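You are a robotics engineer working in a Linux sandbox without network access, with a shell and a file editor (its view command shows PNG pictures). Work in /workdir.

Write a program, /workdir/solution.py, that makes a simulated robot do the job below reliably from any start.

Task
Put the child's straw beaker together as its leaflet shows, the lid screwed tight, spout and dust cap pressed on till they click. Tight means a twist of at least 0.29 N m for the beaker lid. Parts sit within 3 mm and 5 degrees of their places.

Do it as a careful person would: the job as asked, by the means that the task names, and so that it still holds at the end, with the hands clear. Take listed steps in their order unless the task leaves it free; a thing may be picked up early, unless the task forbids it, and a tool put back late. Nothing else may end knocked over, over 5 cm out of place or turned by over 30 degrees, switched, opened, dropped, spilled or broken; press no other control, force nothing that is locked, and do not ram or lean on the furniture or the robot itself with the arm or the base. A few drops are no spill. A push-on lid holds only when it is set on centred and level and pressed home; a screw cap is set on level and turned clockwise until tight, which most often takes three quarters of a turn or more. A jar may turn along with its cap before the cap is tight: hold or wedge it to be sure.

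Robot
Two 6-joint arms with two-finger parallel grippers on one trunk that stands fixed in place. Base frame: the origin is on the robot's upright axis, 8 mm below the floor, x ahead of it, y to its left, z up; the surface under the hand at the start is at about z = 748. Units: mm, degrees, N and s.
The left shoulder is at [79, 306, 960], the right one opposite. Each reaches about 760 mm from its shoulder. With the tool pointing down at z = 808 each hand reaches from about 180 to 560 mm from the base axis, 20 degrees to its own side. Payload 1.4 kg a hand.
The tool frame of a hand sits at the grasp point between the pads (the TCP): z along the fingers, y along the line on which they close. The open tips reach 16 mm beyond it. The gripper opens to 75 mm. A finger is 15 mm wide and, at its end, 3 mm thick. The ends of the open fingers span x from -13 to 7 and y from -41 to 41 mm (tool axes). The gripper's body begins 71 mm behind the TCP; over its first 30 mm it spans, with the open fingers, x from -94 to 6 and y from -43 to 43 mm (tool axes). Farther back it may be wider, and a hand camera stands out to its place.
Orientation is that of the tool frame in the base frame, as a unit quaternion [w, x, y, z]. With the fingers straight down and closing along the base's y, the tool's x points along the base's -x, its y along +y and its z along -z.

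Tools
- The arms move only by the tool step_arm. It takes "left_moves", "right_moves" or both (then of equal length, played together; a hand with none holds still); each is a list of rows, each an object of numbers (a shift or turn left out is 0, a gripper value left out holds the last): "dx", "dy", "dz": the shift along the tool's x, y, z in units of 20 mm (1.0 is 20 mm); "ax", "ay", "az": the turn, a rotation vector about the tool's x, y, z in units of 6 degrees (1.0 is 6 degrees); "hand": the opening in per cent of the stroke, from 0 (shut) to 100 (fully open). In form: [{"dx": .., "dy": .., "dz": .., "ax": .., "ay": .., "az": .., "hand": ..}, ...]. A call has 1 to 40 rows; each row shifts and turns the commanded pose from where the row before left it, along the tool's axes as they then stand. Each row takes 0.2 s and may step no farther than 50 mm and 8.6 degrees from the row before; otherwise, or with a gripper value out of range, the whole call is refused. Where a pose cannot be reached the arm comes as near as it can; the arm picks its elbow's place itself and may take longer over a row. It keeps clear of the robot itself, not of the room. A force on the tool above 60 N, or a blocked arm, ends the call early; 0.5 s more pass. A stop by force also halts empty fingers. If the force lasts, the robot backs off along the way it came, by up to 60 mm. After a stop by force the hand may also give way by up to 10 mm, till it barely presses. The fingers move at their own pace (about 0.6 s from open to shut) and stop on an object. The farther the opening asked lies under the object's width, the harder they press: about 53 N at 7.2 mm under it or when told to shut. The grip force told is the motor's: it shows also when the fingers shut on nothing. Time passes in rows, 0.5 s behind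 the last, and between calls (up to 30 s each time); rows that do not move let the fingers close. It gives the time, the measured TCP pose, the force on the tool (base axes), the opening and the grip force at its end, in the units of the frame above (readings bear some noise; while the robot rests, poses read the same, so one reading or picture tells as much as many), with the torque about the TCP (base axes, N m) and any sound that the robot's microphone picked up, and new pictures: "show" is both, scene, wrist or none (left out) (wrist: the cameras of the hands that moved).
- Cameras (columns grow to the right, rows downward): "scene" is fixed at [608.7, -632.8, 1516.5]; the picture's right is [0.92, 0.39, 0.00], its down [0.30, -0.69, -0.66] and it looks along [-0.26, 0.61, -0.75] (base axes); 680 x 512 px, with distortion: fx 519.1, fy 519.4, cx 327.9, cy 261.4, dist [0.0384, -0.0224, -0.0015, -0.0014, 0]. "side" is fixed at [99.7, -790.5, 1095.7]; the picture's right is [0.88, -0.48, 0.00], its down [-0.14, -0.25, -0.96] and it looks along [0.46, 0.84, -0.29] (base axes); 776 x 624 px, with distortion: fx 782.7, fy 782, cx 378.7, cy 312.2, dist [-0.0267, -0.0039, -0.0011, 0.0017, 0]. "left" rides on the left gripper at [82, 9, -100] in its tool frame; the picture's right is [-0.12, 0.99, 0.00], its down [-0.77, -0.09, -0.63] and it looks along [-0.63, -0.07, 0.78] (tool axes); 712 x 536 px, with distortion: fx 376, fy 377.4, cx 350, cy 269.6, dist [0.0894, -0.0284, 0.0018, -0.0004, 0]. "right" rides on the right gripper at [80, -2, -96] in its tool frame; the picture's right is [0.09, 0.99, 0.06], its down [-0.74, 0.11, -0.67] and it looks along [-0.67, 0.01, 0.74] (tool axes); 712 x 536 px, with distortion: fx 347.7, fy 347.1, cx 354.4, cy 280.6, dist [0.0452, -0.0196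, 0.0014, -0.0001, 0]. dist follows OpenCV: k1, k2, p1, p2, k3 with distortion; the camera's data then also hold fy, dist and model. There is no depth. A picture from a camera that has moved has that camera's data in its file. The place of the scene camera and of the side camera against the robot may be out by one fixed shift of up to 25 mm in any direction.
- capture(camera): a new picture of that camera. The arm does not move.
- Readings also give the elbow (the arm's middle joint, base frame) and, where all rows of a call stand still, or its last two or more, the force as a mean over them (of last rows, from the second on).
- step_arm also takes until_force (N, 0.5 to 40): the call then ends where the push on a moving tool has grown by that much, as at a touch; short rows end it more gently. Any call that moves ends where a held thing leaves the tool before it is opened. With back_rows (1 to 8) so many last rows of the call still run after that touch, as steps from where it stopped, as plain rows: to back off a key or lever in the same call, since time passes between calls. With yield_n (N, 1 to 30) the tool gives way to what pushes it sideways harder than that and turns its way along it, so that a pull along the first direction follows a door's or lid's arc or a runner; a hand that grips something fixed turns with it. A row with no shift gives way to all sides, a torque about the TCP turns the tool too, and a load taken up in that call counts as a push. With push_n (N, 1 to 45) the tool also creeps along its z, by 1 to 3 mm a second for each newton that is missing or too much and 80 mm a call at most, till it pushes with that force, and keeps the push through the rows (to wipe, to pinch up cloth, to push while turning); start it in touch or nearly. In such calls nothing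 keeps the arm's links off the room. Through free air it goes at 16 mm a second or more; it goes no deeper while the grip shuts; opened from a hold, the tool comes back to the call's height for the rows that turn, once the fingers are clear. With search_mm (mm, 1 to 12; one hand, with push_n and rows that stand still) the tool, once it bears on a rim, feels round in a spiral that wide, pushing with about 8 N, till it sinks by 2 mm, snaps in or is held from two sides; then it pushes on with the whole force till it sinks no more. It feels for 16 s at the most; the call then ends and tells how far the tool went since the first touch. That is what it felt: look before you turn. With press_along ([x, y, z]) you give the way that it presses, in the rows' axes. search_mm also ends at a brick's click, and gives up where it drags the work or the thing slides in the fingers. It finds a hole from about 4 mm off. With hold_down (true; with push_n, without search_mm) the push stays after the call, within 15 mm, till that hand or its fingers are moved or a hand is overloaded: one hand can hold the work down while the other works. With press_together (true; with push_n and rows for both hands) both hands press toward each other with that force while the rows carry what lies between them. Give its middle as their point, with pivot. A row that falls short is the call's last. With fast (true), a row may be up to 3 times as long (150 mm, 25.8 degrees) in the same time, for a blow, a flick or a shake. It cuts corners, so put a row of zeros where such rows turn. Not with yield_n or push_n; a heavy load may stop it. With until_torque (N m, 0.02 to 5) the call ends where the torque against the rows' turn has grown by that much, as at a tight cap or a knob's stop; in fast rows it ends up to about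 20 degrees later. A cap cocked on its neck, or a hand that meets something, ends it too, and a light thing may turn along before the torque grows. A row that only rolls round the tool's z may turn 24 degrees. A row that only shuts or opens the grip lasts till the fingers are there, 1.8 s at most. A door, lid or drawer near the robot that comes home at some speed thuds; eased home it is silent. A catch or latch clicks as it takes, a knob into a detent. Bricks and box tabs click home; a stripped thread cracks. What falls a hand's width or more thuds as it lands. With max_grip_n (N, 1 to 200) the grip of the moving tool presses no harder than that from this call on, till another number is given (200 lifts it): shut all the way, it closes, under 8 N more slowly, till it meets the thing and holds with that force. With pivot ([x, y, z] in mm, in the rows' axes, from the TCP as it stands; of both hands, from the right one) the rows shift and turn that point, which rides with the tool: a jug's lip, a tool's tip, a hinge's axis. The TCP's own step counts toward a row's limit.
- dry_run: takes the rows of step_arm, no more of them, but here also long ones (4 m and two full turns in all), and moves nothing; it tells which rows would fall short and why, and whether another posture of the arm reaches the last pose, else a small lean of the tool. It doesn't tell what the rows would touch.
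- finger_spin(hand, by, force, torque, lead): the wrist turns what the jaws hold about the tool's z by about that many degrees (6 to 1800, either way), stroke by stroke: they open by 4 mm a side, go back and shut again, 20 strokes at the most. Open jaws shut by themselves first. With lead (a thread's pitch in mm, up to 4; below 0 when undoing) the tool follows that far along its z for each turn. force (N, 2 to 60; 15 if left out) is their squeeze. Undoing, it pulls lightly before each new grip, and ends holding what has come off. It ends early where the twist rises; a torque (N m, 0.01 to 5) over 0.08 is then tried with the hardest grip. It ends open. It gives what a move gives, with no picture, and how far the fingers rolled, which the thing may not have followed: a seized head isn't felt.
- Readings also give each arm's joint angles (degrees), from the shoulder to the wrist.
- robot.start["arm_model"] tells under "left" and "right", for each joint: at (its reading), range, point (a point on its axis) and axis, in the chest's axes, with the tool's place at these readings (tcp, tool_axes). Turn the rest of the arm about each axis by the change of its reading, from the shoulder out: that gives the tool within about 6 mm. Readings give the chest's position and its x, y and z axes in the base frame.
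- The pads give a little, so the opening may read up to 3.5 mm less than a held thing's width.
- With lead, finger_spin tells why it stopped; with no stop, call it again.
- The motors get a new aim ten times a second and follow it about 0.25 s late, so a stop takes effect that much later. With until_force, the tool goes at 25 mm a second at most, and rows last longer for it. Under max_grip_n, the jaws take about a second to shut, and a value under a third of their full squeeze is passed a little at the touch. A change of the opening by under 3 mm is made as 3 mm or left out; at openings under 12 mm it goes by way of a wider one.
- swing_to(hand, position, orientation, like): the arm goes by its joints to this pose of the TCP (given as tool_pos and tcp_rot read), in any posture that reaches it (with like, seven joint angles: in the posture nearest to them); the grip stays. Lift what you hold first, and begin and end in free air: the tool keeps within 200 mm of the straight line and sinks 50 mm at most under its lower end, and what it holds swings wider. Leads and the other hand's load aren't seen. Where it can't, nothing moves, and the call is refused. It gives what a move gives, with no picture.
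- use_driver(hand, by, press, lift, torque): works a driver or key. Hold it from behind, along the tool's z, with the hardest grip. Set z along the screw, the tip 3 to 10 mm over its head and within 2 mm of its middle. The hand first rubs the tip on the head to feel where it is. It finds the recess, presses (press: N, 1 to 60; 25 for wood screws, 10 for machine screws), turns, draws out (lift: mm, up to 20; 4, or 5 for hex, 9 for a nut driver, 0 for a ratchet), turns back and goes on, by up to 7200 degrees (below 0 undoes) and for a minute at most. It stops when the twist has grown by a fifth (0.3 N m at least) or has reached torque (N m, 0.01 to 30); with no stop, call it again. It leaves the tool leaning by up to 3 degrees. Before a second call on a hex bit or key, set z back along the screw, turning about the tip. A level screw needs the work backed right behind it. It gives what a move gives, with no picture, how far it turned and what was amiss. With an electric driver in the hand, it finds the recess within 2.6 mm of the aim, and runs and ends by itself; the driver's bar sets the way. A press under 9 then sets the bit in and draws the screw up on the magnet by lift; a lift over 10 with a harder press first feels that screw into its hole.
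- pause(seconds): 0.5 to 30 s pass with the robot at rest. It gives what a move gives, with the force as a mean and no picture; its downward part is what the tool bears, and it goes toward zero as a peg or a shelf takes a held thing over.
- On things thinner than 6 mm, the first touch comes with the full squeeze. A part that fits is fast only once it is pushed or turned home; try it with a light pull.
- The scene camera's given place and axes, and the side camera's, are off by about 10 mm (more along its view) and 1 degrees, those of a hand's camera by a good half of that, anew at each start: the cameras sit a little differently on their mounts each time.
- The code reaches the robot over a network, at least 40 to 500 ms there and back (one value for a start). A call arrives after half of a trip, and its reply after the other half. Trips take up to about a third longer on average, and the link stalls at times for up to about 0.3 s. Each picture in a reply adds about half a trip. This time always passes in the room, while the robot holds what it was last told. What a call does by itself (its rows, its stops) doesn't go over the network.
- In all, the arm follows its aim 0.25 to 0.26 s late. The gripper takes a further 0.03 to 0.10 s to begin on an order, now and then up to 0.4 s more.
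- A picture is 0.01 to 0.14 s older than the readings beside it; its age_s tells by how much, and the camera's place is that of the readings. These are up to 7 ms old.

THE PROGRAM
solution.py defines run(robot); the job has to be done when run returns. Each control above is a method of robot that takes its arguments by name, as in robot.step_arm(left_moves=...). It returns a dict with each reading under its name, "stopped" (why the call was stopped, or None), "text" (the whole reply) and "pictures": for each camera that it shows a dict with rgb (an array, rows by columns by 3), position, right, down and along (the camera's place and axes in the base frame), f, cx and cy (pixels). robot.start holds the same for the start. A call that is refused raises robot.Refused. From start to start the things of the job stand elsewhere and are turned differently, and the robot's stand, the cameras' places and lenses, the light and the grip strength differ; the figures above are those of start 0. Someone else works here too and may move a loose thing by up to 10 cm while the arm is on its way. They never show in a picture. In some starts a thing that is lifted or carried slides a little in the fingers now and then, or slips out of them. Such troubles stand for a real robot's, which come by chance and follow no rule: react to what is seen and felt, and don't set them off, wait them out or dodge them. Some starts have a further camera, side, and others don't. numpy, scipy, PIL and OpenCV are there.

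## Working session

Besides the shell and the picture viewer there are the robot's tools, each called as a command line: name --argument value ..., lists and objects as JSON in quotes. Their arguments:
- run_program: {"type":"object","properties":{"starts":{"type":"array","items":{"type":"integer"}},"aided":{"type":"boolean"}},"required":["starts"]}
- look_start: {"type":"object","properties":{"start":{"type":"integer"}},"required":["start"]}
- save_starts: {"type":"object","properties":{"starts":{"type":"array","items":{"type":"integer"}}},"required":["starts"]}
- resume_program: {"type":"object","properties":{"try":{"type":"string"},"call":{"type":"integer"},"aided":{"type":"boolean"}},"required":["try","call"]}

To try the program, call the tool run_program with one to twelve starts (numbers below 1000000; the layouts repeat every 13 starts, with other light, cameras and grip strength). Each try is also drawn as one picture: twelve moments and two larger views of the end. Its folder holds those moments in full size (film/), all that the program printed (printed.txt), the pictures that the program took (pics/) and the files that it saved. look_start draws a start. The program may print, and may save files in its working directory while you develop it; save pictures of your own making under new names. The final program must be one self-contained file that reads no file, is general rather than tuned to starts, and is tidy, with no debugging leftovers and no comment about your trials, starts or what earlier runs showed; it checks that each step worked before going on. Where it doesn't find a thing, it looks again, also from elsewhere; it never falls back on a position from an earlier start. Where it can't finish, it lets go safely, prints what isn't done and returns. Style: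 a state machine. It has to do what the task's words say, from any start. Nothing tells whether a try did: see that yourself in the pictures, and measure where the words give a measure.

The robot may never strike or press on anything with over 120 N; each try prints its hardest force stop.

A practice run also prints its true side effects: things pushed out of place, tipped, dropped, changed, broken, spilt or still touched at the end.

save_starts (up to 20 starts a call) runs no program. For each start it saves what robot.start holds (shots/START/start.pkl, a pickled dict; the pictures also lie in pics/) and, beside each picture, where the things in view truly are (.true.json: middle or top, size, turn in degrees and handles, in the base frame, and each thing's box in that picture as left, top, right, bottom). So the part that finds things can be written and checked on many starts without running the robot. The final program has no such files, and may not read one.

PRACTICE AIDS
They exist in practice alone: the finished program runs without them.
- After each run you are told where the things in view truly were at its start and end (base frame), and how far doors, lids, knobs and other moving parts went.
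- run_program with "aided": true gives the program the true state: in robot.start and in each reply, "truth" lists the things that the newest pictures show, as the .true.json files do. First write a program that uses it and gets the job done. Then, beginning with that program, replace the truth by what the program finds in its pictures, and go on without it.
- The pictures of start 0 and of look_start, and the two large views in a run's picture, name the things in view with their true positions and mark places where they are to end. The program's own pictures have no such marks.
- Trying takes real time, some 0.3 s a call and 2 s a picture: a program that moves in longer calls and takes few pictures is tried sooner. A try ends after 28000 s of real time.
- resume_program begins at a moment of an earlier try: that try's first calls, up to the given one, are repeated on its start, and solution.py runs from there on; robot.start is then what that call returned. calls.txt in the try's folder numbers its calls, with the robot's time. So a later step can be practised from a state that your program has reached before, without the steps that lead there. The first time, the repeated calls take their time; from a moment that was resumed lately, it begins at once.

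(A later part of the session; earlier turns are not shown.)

```bash
cd /workdir && ls && ls src dev runs && cat src/a_geometry.py
```

```text
dev
pics
runs
shots
solution.py
src
start0
v
dev:
003_start0.pk
004_start3.pk
004_start7.pk
004_start9.pk
a1.py
a2.py
a3.py
a4.py
a5.py
a6.py
a7.py
a8.py
a9.py
ba.py
col.py
crops.py
e1.py
e2.py
eng.py
kin.pk
kin.py
lst.py
mont.py
shape.pk

runs:
002_start7
003_start0
003_start7
004_start10
004_start3
004_start7
004_start9

src:
a_geometry.py
b_shapes.py
"""Puts a child's straw beaker together with two soft arms.

The hand cameras measure everything by fitting models of the parts to the edges in their
pictures. A state machine (Job, at the end) takes the parts in the leaflet's order: it finds
one, picks it up, turns it over if need be, sets it on, makes it fast and checks the result.

Lengths are in mm and angles in radians. A pose is a 4 x 4 matrix.
"""
import enum
import itertools
from dataclasses import dataclass

import cv2
import numpy as np
from scipy import ndimage
from scipy.spatial import cKDTree
from scipy.spatial.transform import Rotation

# ------------------------------------------------------------------------------------------------
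# Geometry
# ------------------------------------------------------------------------------------------------

DEG = np.pi / 180
X, Y, Z = np.eye(3)
DOWN = np.diag([-1.0, 1.0, -1.0, 1.0])
norm = np.linalg.norm
inv = np.linalg.inv


def unit(v):
    return v / (norm(v, axis=-1, keepdims=True) + 1e-12)


def dot(a, b):
    return (a * b).sum(-1)


def shift(v):
    """The pose, or the poses, that only shift by v."""
    v = np.asarray(v, float)
    pose = np.tile(np.eye(4), v.shape[:-1] + (1, 1))
    pose[..., :3, 3] = v
    return pose


def turn(axis, angle=1.0):
    """The pose, or the poses, that turn by the rotation vector axis * angle."""
    vector = np.asarray(angle, float)[..., None] * axis
    pose = shift(np.zeros_like(vector))
    matrices = Rotation.from_rotvec(vector.reshape(-1, 3)).as_matrix()
    pose[..., :3, :3] = matrices.reshape(vector.shape + (3,))
    return pose


def about(point, rotation):
    """The same rotation, with its axis through the point."""
    return shift(point) @ rotation @ shift(-np.asarray(point))


def place(pose, points):
    """Points given in a pose's frame, in the outer frame."""
    return points @ np.swapaxes(pose[..., :3, :3], -1, -2) + pose[..., None, :3, 3]


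def nudged(pose, step):
    """The pose shifted by step[:3] and turned about its origin by step[3:], in outer axes."""
    return shift(step[:3]) @ about(pose[:3, 3], turn(step[3:])) @ pose


def offset(pose, origin):
    """The step that nudges origin onto pose."""
    rotation = Rotation.from_matrix(pose[:3, :3] @ origin[:3, :3].T)
    return np.r_[pose[:3, 3] - origin[:3, 3], rotation.as_rotvec()]


def tilt(pose):
    """How far a pose's z axis leans from straight up."""
    return np.arccos(np.clip(pose[..., 2, 2], -1, 1))


def swing(source, target):
    """The least rotation that takes one direction onto another."""
    axis = np.cross(source, target)
    angle = np.arctan2(norm(axis), source @ target)
    return turn(unit(axis if norm(axis) > 1e-9 else np.cross(source, X + Y)), angle)


def straight(start, end, step=10.0, angle=5 * DEG):
    """Evenly spaced poses on the straight way from start to end, without the start."""
    change = offset(end, start)
    count = int(max(norm(change[:3]) / step, norm(change[3:]) / angle)) + 1
    return np.array([nudged(start, change * (i + 1) / count) for i in range(count)])


def beads(line, spacing):
    """Evenly spread points on a polyline, and the number of the segment that each lies on."""
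    line = np.asarray(line, float)
    steps = np.diff(line, axis=0)
    counts = (norm(steps, axis=1) / spacing).astype(int) + 1
    segment = np.repeat(np.arange(len(steps)), counts)
    share = np.concatenate([(np.arange(n) + 0.5) / n for n in counts])
    return line[segment] + steps[segment] * share[:, None], segment


def circle(count):
    """Evenly spread level unit vectors."""
    angles = np.arange(count) * 2 * np.pi / count
    return np.c_[np.cos(angles), np.sin(angles), np.zeros(count)]


def grid(*axes):
    """All combinations of the axes' values, one a row."""
    return np.stack(np.meshgrid(*axes, indexing="ij"), -1).reshape(-1, len(axes)).astype(float)


class Problem:
    """A linear least-squares problem over blocks of unknowns, each block known by a key."""

    def __init__(self):
        self.columns = {}
        self.terms = []
        self.size = 0
        self.inverse = None

    def add(self, error, slopes, spread):
        """Asks that the sum of slopes[key] @ step[key] be error.

        spread is the rows' covariance matrix, or their standard deviations.
        """
        for key, slope in slopes.items():
            if key not in self.columns:
                self.columns[key] = self.size + np.arange(slope.shape[1])
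                self.size += slope.shape[1]
        rows = np.hstack(list(slopes.values()))
        weighted = rows.T @ inv(spread) if np.ndim(spread) == 2 else rows.T / np.square(spread)
        columns = np.concatenate([self.columns[key] for key in slopes])
        self.terms.append((columns, weighted @ rows, weighted @ error))

    def solve(self):
        matrix, vector = 1e-6 * np.eye(self.size), np.zeros(self.size)
        for columns, block, part in self.terms:
            matrix[np.ix_(columns, columns)] += block
            vector[columns] += part
        self.inverse = inv(matrix)
        step = self.inverse @ vector
        return {key: step[columns] for key, columns in self.columns.items()}

    def covariance(self, key):
        block = self.inverse[np.ix_(self.columns[key], self.columns[key])]
        return (block + block.T) / 2


# ------------------------------------------------------------------------------------------------
# Kinematics
# ------------------------------------------------------------------------------------------------

SIDES = {"left": 1, "right": -1}
SHOULDER_OFFSET, UPPER_ARM, FOREARM, WRIST = 20.0, 264.0, (245.0, 60.0), 74.0
TCP = np.array([44.0, 0.0, 166.3])
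JOINT_AXES = (Z, Y, Y, Y, X, -Z)
JOINT_STEPS = ((0, 0, 0), (SHOULDER_OFFSET, 0, 0), (0, 0, UPPER_ARM), (FOREARM[0], 0, FOREARM[1]),
               (0, 0, -WRIST), (0, 0, 0))
JOINT_ZERO = DEG * np.array([0, 0, 90, 90, 0, 0])
JOINT_LOW = DEG * np.array([-110, -25, 19, -83, -82, -113])
JOINT_HIGH = DEG * np.array([110, 112, 165, 84.5, 82, 113])


def chain(joints):
    """The frames of the six joints and of the tool, from the arm's base."""
    joints = np.asarray(joints)
    frame, frames = np.eye(4), []
    for i, (step, axis) in enumerate(zip(JOINT_STEPS, JOINT_AXES)):
        frame = frame @ shift(step) @ turn(axis, joints[..., i] - JOINT_ZERO[i])
        frames.append(frame)
    return np.stack(frames + [frame @ DOWN @ shift(TCP)], -3)


def solve_joints(tool):
    """The joint angles, elbow up, for tool poses given from the arm's base.

    A pose too far away gives a stretched elbow, which lies outside the joints' range.
    """
    rotation = tool[..., :3, :3]
    wrist = tool[..., :3, 3] - rotation @ TCP
    yaw = np.arctan2(wrist[..., 1], wrist[..., 0])
    local = turn(Z, -yaw)[..., :3, :3] @ rotation
    sway = np.arcsin(np.clip(local[..., 1, 2], -1, 1))
    pitch = np.arctan2(-local[..., 0, 2], -local[..., 2, 2])
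    roll = np.arctan2(local[..., 1, 0], local[..., 1, 1])
    out = np.hypot(wrist[..., 0], wrist[..., 1]) - SHOULDER_OFFSET + WRIST * np.sin(pitch)
    up = wrist[..., 2] + WRIST * np.cos(pitch)
    fore = np.hypot(*FOREARM)
    cosine = (out ** 2 + up ** 2 - UPPER_ARM ** 2 - fore ** 2) / (2 * UPPER_ARM * fore)
    bend = np.arccos(np.clip(cosine, -1, 1))
    lift = np.arctan2(out, up) - np.arctan2(fore * np.sin(bend), UPPER_ARM + fore * np.cos(bend))
    elbow = bend + np.arctan2(FOREARM[1], FOREARM[0])
    return np.stack([yaw, lift, elbow, pitch + np.pi - lift - elbow, sway, roll], -1)


def hinge_slopes(axes, pivots, point):
    """How a frame at the point shifts and turns for a turn about each axis: 6 rows."""
    return np.vstack([np.cross(axes, point - pivots).T, np.transpose(axes)])


def joint_slopes(frames, point):
    axes = np.einsum("ijk,ik->ij", frames[:6, :3, :3], JOINT_AXES)
    return hinge_slopes(axes, frames[:6, :3, 3], point)


class Calibration:
    """How one arm and its camera differ from their readings, as learnt from pictures.

    The values are, in turn: the shift and turn of the arm's base (6) and of the camera on its
    bracket (6), and for each joint its zero error, sag, play and two terms of gear ripple.
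    """

    MEAN = np.r_[np.zeros(18), DEG * np.array([0, .05, .03, .4, .4, 0, -.14, 0, 0, 0, -.04, -.03]),
                 np.zeros(12)]
    SPREAD = np.r_[9, 4, 4, DEG * np.array([.3, 1, .1]), 7, 5, 9, np.full(3, .6 * DEG),
                   DEG * np.array([.6, .6, .6, 3, 3, 3.5, 1e-3, .03, .03, .25, .3, 1e-3]),
                   np.full(6, .03 * DEG), np.full(12, .12 * DEG)]
    SCATTER = DEG * np.array([.08, .05, .05, .1, .08, .05])
    LINK_WEIGHTS = np.array([0, 0, 12, 5, 7, 3, 3.5])

    def __init__(self, side, bracket):
        self.root = shift([60.0, 300.0 * side, 960.0])
        self.bracket = bracket
        self.values = self.MEAN.copy()
        self.covariance = np.diag(self.SPREAD ** 2)

    @property
    def base(self):
        return nudged(self.root, self.values[:6])

    @property
    def mount(self):
        """The camera's pose in the tool's frame."""
        return nudged(self.bracket, self.values[6:12])

    def causes(self, joints, sense):
        """What each kind of joint error is proportional to; sense is the way each last moved."""
        frames = chain(joints)
        places = frames[..., :3, 3]
        loads = []
        for i, axis in enumerate(JOINT_AXES):
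            lever = self.LINK_WEIGHTS[i:] @ (places[..., i:, :] - places[..., i:i + 1, :]) / 1000
            loads.append(dot(np.cross(lever, -Z), frames[..., i, :3, :3] @ axis))
        ones = np.ones_like(joints)
        return np.stack([ones, np.stack(loads, -1), sense * ones, np.sin(2 * joints),
                         np.cos(2 * joints)], -2)

    def error(self, joints, sense=0.0):
        return (self.causes(joints, sense) * self.values[12:].reshape(5, 6)).sum(-2)

    def frames(self, joints, sense=0.0):
        """Where the joints and the tool truly are at these readings."""
        return self.base @ chain(joints + self.error(joints, sense))

    def tool(self, joints, sense=0.0):
        return self.frames(joints, sense)[..., 6, :, :]

    def joints(self, tool, sense=0.0):
        """The readings at which the tool truly has these poses."""
        true = solve_joints(inv(self.base) @ tool)
        return true - self.error(true - self.values[12:18], sense)

    def camera(self, joints, sense):
        """The camera's expected pose, its slopes by the values, and its scatter."""
        frames = self.frames(joints, sense)
        pose = frames[6] @ self.mount
        by_joint = joint_slopes(frames, pose[:3, 3])
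        slopes = [np.eye(6, 3), hinge_slopes(np.eye(3), frames[0, :3, 3], pose[:3, 3]),
                  np.kron(np.eye(2), frames[6, :3, :3])]
        slopes += [by_joint * cause for cause in self.causes(joints, sense)]
        floor = np.diag(np.repeat([0.2, 0.03 * DEG], 3) ** 2)
        return pose, np.hstack(slopes), (by_joint * self.SCATTER ** 2) @ by_joint.T + floor
```

```bash
cd /workdir && cat src/b_shapes.py
```

```text
# ------------------------------------------------------------------------------------------------
# Shapes. edges(eye) gives points on a shape's edges, the edges' directions and the way out of the
# material; meets(points, rays) tells which lines of sight meet it before and behind the points.
# ------------------------------------------------------------------------------------------------


class Lathe:
    """A solid of revolution. Its profile of (radius, height) runs with the material on its left."""

    def __init__(self, profile, creases=(), at=(0, 0), clear=False):
        self.profile = np.array(profile, float)
        self.at = np.r_[at, 0.0]
        self.clear = clear
        self.steps = np.diff(self.profile, axis=0)
        self.normals = unit(self.steps[:, ::-1] * [1, -1])
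        counts = (12 + 1.6 * self.profile[1:-1, 0]).astype(int)
        self.corner = np.repeat(np.arange(1, len(self.steps)), counts)
        self.spokes = np.vstack([circle(n) for n in counts])
        self.convex = (dot(self.normals[:-1], self.steps[1:]) < 0)[self.corner - 1]
        self.crease = np.isin(self.corner, creases)
        walls, segment = beads(self.profile, 3.0)
        outward = self.steps[segment, 1] > 2.5
        self.walls, self.wall = np.tile(walls[outward], (2, 1)), np.tile(segment[outward], 2)

    @staticmethod
    def spun(spokes, section):
        return spokes * section[..., :1] + Z * section[..., 1:]

    def edges(self, eye):
        eye = eye - self.at
        rims = self.spun(self.spokes, self.profile[self.corner])
        before = self.spun(self.spokes, self.normals[self.corner - 1])
        after = self.spun(self.spokes, self.normals[self.corner])
        facing = (dot(eye - rims, before) > 0).astype(int) + (dot(eye - rims, after) > 0)
        shown = (self.convex & (facing == 1)) | (self.crease & ((facing == 2) | self.clear))
        normal = self.normals[self.wall]
        cosine = dot(normal, self.walls - [0, eye[2]]) / (normal[:, 0] * norm(eye[:2]) + 1e-9)
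        side = np.repeat([1, -1], len(cosine) // 2)
        angle = np.arctan2(eye[1], eye[0]) + side * np.arccos(np.clip(cosine, -1, 1))
        spokes = np.c_[np.cos(angle), np.sin(angle), 0 * angle]
        keep = np.r_[shown, np.abs(cosine) < 0.98]
        points = np.r_[rims, self.spun(spokes, self.walls)] + self.at
        along = np.r_[np.cross(Z, self.spokes), self.spun(spokes, self.steps[self.wall])]
        out = np.r_[unit(before + after), self.spun(spokes, normal)]
        return points[keep], along[keep], out[keep]

    def meets(self, points, rays):
        points = points - self.at
        radius, height = self.profile[:-1].T
        rise = np.where(self.steps[:, 1] == 0, 1e-2, self.steps[:, 1])
        slope = self.steps[:, 0] / rise
        start, growth = radius + slope * (points[:, 2:] - height), slope * rays[:, 2:]
        a = dot(rays[:, :2], rays[:, :2])[:, None] - growth ** 2
        b = dot(points[:, :2], rays[:, :2])[:, None] - start * growth
        c = dot(points[:, :2], points[:, :2])[:, None] - start ** 2
        root = np.sqrt(np.maximum(b * b - a * c, 0))
        way = np.stack([root - b, -root - b]) / (a + 1e-12)
        share = (points[:, 2:] + way * rays[:, 2:] - height) / rise
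        hit = (root > 0) & (share >= 0) & (share <= 1)
        return (hit & (way > 0)).any((0, 2)) & (not self.clear), (hit & (way < 0)).any((0, 2))

    def surface(self):
        section = np.r_[self.profile[1:-1], beads(self.profile, 4.0)[0]]
        return np.vstack([self.spun(circle(int(4 + 1.8 * s[0])), s) for s in section]) + self.at


class Tube:
    """A round bar bent along a polyline."""

    def __init__(self, line, radius):
        self.centres, segment = beads(line, 3.0)
        self.along = unit(np.diff(line, axis=0))[segment]
        self.radius = radius

    def edges(self, eye):
        across = np.cross(self.along, unit(eye - self.centres))
        keep = np.tile(norm(across, axis=1) > 0.4, 2)
        out = unit(np.r_[across, -across])
        points = np.tile(self.centres, (2, 1)) + self.radius * out
        return points[keep], np.tile(self.along, (2, 1))[keep], out[keep]

    def meets(self, points, rays):
        to_centre = self.centres - points[:, None]
        way = dot(to_centre, rays[:, None])
        hit = dot(to_centre, to_centre) - way ** 2 < self.radius ** 2
        return (hit & (way > 0)).any(1), (hit & (way < 0)).any(1)

    def surface(self):
        sideways = np.cross(self.along, Y)
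        return np.vstack([self.centres + self.radius * (c * sideways + s * Y)
                          for c, s, _ in circle(6)])


class Sheet:
    """A flat rectangle, given by its middle and its two half sides."""

    def __init__(self, middle, first, second):
        self.middle, self.halves = np.array(middle, float), np.array([first, second], float)
        corners = np.array([(1, 1), (-1, 1), (-1, -1), (1, -1), (1, 1)]) @ self.halves + middle
        self.points, segment = beads(corners, 6.0)
        self.along = np.diff(corners, axis=0)[segment]
        self.normal = unit(np.cross(first, second))

    def edges(self, eye):
        return self.points, self.along, unit(np.cross(self.along, self.normal))

    def meets(self, points, rays):
        way = (self.middle - points) @ self.normal / (rays @ self.normal + 1e-12)
        spot = (points + way[:, None] * rays - self.middle) @ np.linalg.pinv(self.halves)
        return (np.abs(spot) < 1).all(1) & (way > 4), np.zeros(len(points), bool)

    def surface(self):
        ticks = [np.linspace(-1, 1, int(length / 4)) for length in norm(self.halves, axis=1)]
        return grid(*ticks) @ self.halves + self.middle


class Fingers:
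    """The outline that the fingers show to the hand's own camera, in the tool's frame."""

    OUTLINE = np.array([(-48, 3.0, -30), (-3, 0.0, 16), (-3, 2.3, 16), (6, 3.0, 16), (6, 8.5, -11),
                        (6, 22, -44)])

    def __init__(self, opening):
        points, segment = beads(self.OUTLINE, 1.5)
        along = np.diff(self.OUTLINE, axis=0)[segment]
        out = np.array([-Y, Z, Y + Z, Y, Y])[segment]
        self.outline = [np.r_[v, v * [1, -1, 1]] for v in (points + Y * opening / 2, along, out)]

    def edges(self, eye):
        return self.outline

    @staticmethod
    def meets(points, rays):
        return np.zeros((2, len(points)), bool)


@dataclass(eq=False)
class Model:
    """A kind of thing at its nominal size, with its foot at the origin and its axis along z."""

    name: str
    colour: str
    shapes: list
    seat: float = 0.0   # height of its foot over the beaker's, once it is fitted
    entry: float = 0.0  # the same where it first meets the parts below it
    grips: tuple = ()   # (height, diameter) where fingers can close on it
    rests: tuple = ()   # degrees of tilt at which it can lie


HANDLE = np.array([(31, 0, 54.1), (47.5, 0, 52.6), (54.7, 0, 42), (54.7, 0, 16.2), (47, 0, 2.5)])

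BODY = Model("beaker body", "yellow", [
    Lathe([(0, 0), (25.8, 0), (29, 2.7), (29, 74.5), (28.5, 75.3), (24.6, 75.3), (24.6, 97.7),
           (23.9, 98.4), (21.3, 98.4), (21.3, 3), (0, 3)], creases=[8])],
    grips=((88, 49), (62, 58)), rests=(0, 90))
RING = Model("handle ring", "green", [
    Lathe([(28, 50.4), (30.8, 50.4), (30.8, 57.7), (25.4, 57.7), (25.4, 50.4), (28, 50.4)]),
    Tube(HANDLE, 4.3), Tube(HANDLE * [-1, 1, 1], 4.3)],
    seat=24.9, entry=48.0, grips=((54, 61.6),), rests=(0, 60, 180))
STRAINER = Model("fruit strainer", "white", [
    Lathe([(12, 0), (17.6, 0), (20.4, 3.9), (20.4, 49.8), (24.1, 49.8), (24.1, 51.5), (17.6, 51.5),
           (17.6, 3), (7, 3), (7, 0), (12, 0)], creases=[6])],
    seat=48.8, entry=98.4, grips=((50.5, 48.2),), rests=(0, 86, 180))
SEAL = Model("sealing ring", "blue", [
    Lathe([(14, 0), (15.5, 0), (17, 2), (17, 6.3), (24.2, 6.3), (24.2, 9.3), (23.4, 9.9),
           (13.3, 9.9), (13.3, 0), (14, 0)], creases=[7])],
    seat=94.0, entry=100.3, grips=((8, 48.4),), rests=(0, 180))
LID = Model("lid", "green", [
    Lathe([(15, 21), (25.3, 21), (25.3, 0), (29.2, 0), (29.8, 22.7), (29, 23.8), (18.2, 23.8),
           (18.2, 29.8), (14.7, 29.8), (14.7, 23.8), (8.1, 23.8), (8.1, 31.1), (4.4, 31.1),
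           (4.4, 21), (15, 21)], creases=[8, 12])],
    seat=83.0, entry=103.9, grips=((13, 59.6),), rests=(0, 90, 180))
STRAW = Model("straw", "white", [
    Lathe([(0, 0), (2.2, 0), (4, 3.6), (4, 104.3), (7.5, 104.3), (7.5, 113.4), (5.9, 115.4),
           (2.7, 115.4), (2.7, 110), (0, 110)], creases=[7])],
    seat=9.8, entry=114.1, grips=((110, 15),), rests=(0, 88))
SPOUT = Model("spout", "red", [
    Lathe([(0, 19), (8.4, 19), (8.4, 0), (11.9, 0), (11.9, 19.5), (5.2, 26.6), (5.2, 38.8),
           (3.4, 41.7), (0, 41.7)], creases=[2])],
    seat=106.8, entry=125.2, grips=((13, 23.8),), rests=(0, 90, 109))
CAP = Model("dust cap", "pale blue", [
    Lathe([(21, 0), (22, 0), (22, 4.3), (19.5, 4.3), (19.5, 0), (21, 0)]),
    Lathe([(22, 4.3), (22, 45), (18.6, 49.2), (0, 49.2)], creases=[1], clear=True)],
    seat=106.8, entry=148.5, grips=((33, 44),), rests=(0, 90, 180))
LEAFLET_ORDER = (BODY, RING, STRAINER, SEAL, LID, STRAW, SPOUT, CAP)

BOARD_HALF, BOARD_TOP = 129.9, 8.0
BOARD_FACE = Sheet(Z * BOARD_TOP, X * BOARD_HALF, Y * BOARD_HALF)
PLAIN_BOARD = Model("board", "light", [BOARD_FACE])
STRAW_BOARD = Model("straw board", "any", [
    BOARD_FACE,
    Lathe([(0, 8), (7.3, 8), (7.3, 14.9), (6, 16.4), (0, 16.4)], at=(-60, -60)),
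    Lathe([(0, 8), (10.8, 8), (10.8, 48.3), (4.4, 48.3), (4.4, 10), (0, 10)], [3], (60, 60))])
DRYING_BOARD = Model("drying board", "any", [
    BOARD_FACE,
    Lathe([(0, 8), (28.4, 8), (28.4, 15), (14, 15), (14, 58.9), (28.4, 58.9), (28.4, 61.8),
           (23.4, 61.8), (23.4, 66.6), (22.2, 68.5), (0, 68.5)], at=(0, 60)),
    Lathe([(23, 8), (25.6, 8), (25.6, 18.3), (21.4, 18.3), (21.4, 8), (23, 8)], [3], (-60, -60)),
    Lathe([(19, 8), (21.4, 8), (21.4, 22), (18, 22), (18, 8), (19, 8)], [3], (60, -60))])
LEAFLET = Model("leaflet", "light", [Sheet((0, -34, 133), (210, 0, 0), (0, 62, 132))])


class Thing:
    """A model at a size and a pose. The pose is None while it isn't known."""

    def __init__(self, model, scale=1.0, pose=None):
        self.model, self.scale, self.pose = model, scale, pose
        surfaces = [shape.surface() for shape in model.shapes if hasattr(shape, "surface")]
        self.nominal = np.vstack(surfaces or [np.zeros(3)])

    @property
    def cloud(self):
        """Points all over its surface, in its own frame."""
        return self.nominal * self.scale

    @property
    def height(self):
        return self.nominal[:, 2].max() * self.scale

    @property
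    def radius(self):
        """The radius of a ball round its middle that holds it."""
        return norm(self.cloud - Z * self.height / 2, axis=1).max()

    @property
    def middle(self):
        return self.pose[:3, 3] + self.pose[:3, 2] * self.height / 2

    def local(self, points):
        return (points - self.pose[:3, 3]) @ self.pose[:3, :3] / self.scale

    def hides(self, eye, points):
        points = self.local(points)
        rays = unit(self.local(eye) - points)
        return np.any([shape.meets(points, rays)[0] for shape in self.model.shapes], 0)

    def edges(self, eye):
        """Its visible edge points, their normals across the sight, and which are its outline."""
        eye = self.local(eye)
        points, along, out = map(np.vstack, zip(*[s.edges(eye) for s in self.model.shapes]))
        rays = unit(eye - points)
        hidden, backed = np.any([s.meets(points + 0.3 * out, rays) for s in self.model.shapes], 0)
        normals = unit(np.cross(along, rays))
        normals *= np.where(dot(normals, out) < 0, -1, 1)[:, None]
        return (place(self.pose, points[~hidden] * self.scale),
                normals[~hidden] @ self.pose[:3, :3].T, ~backed[~hidden])
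```

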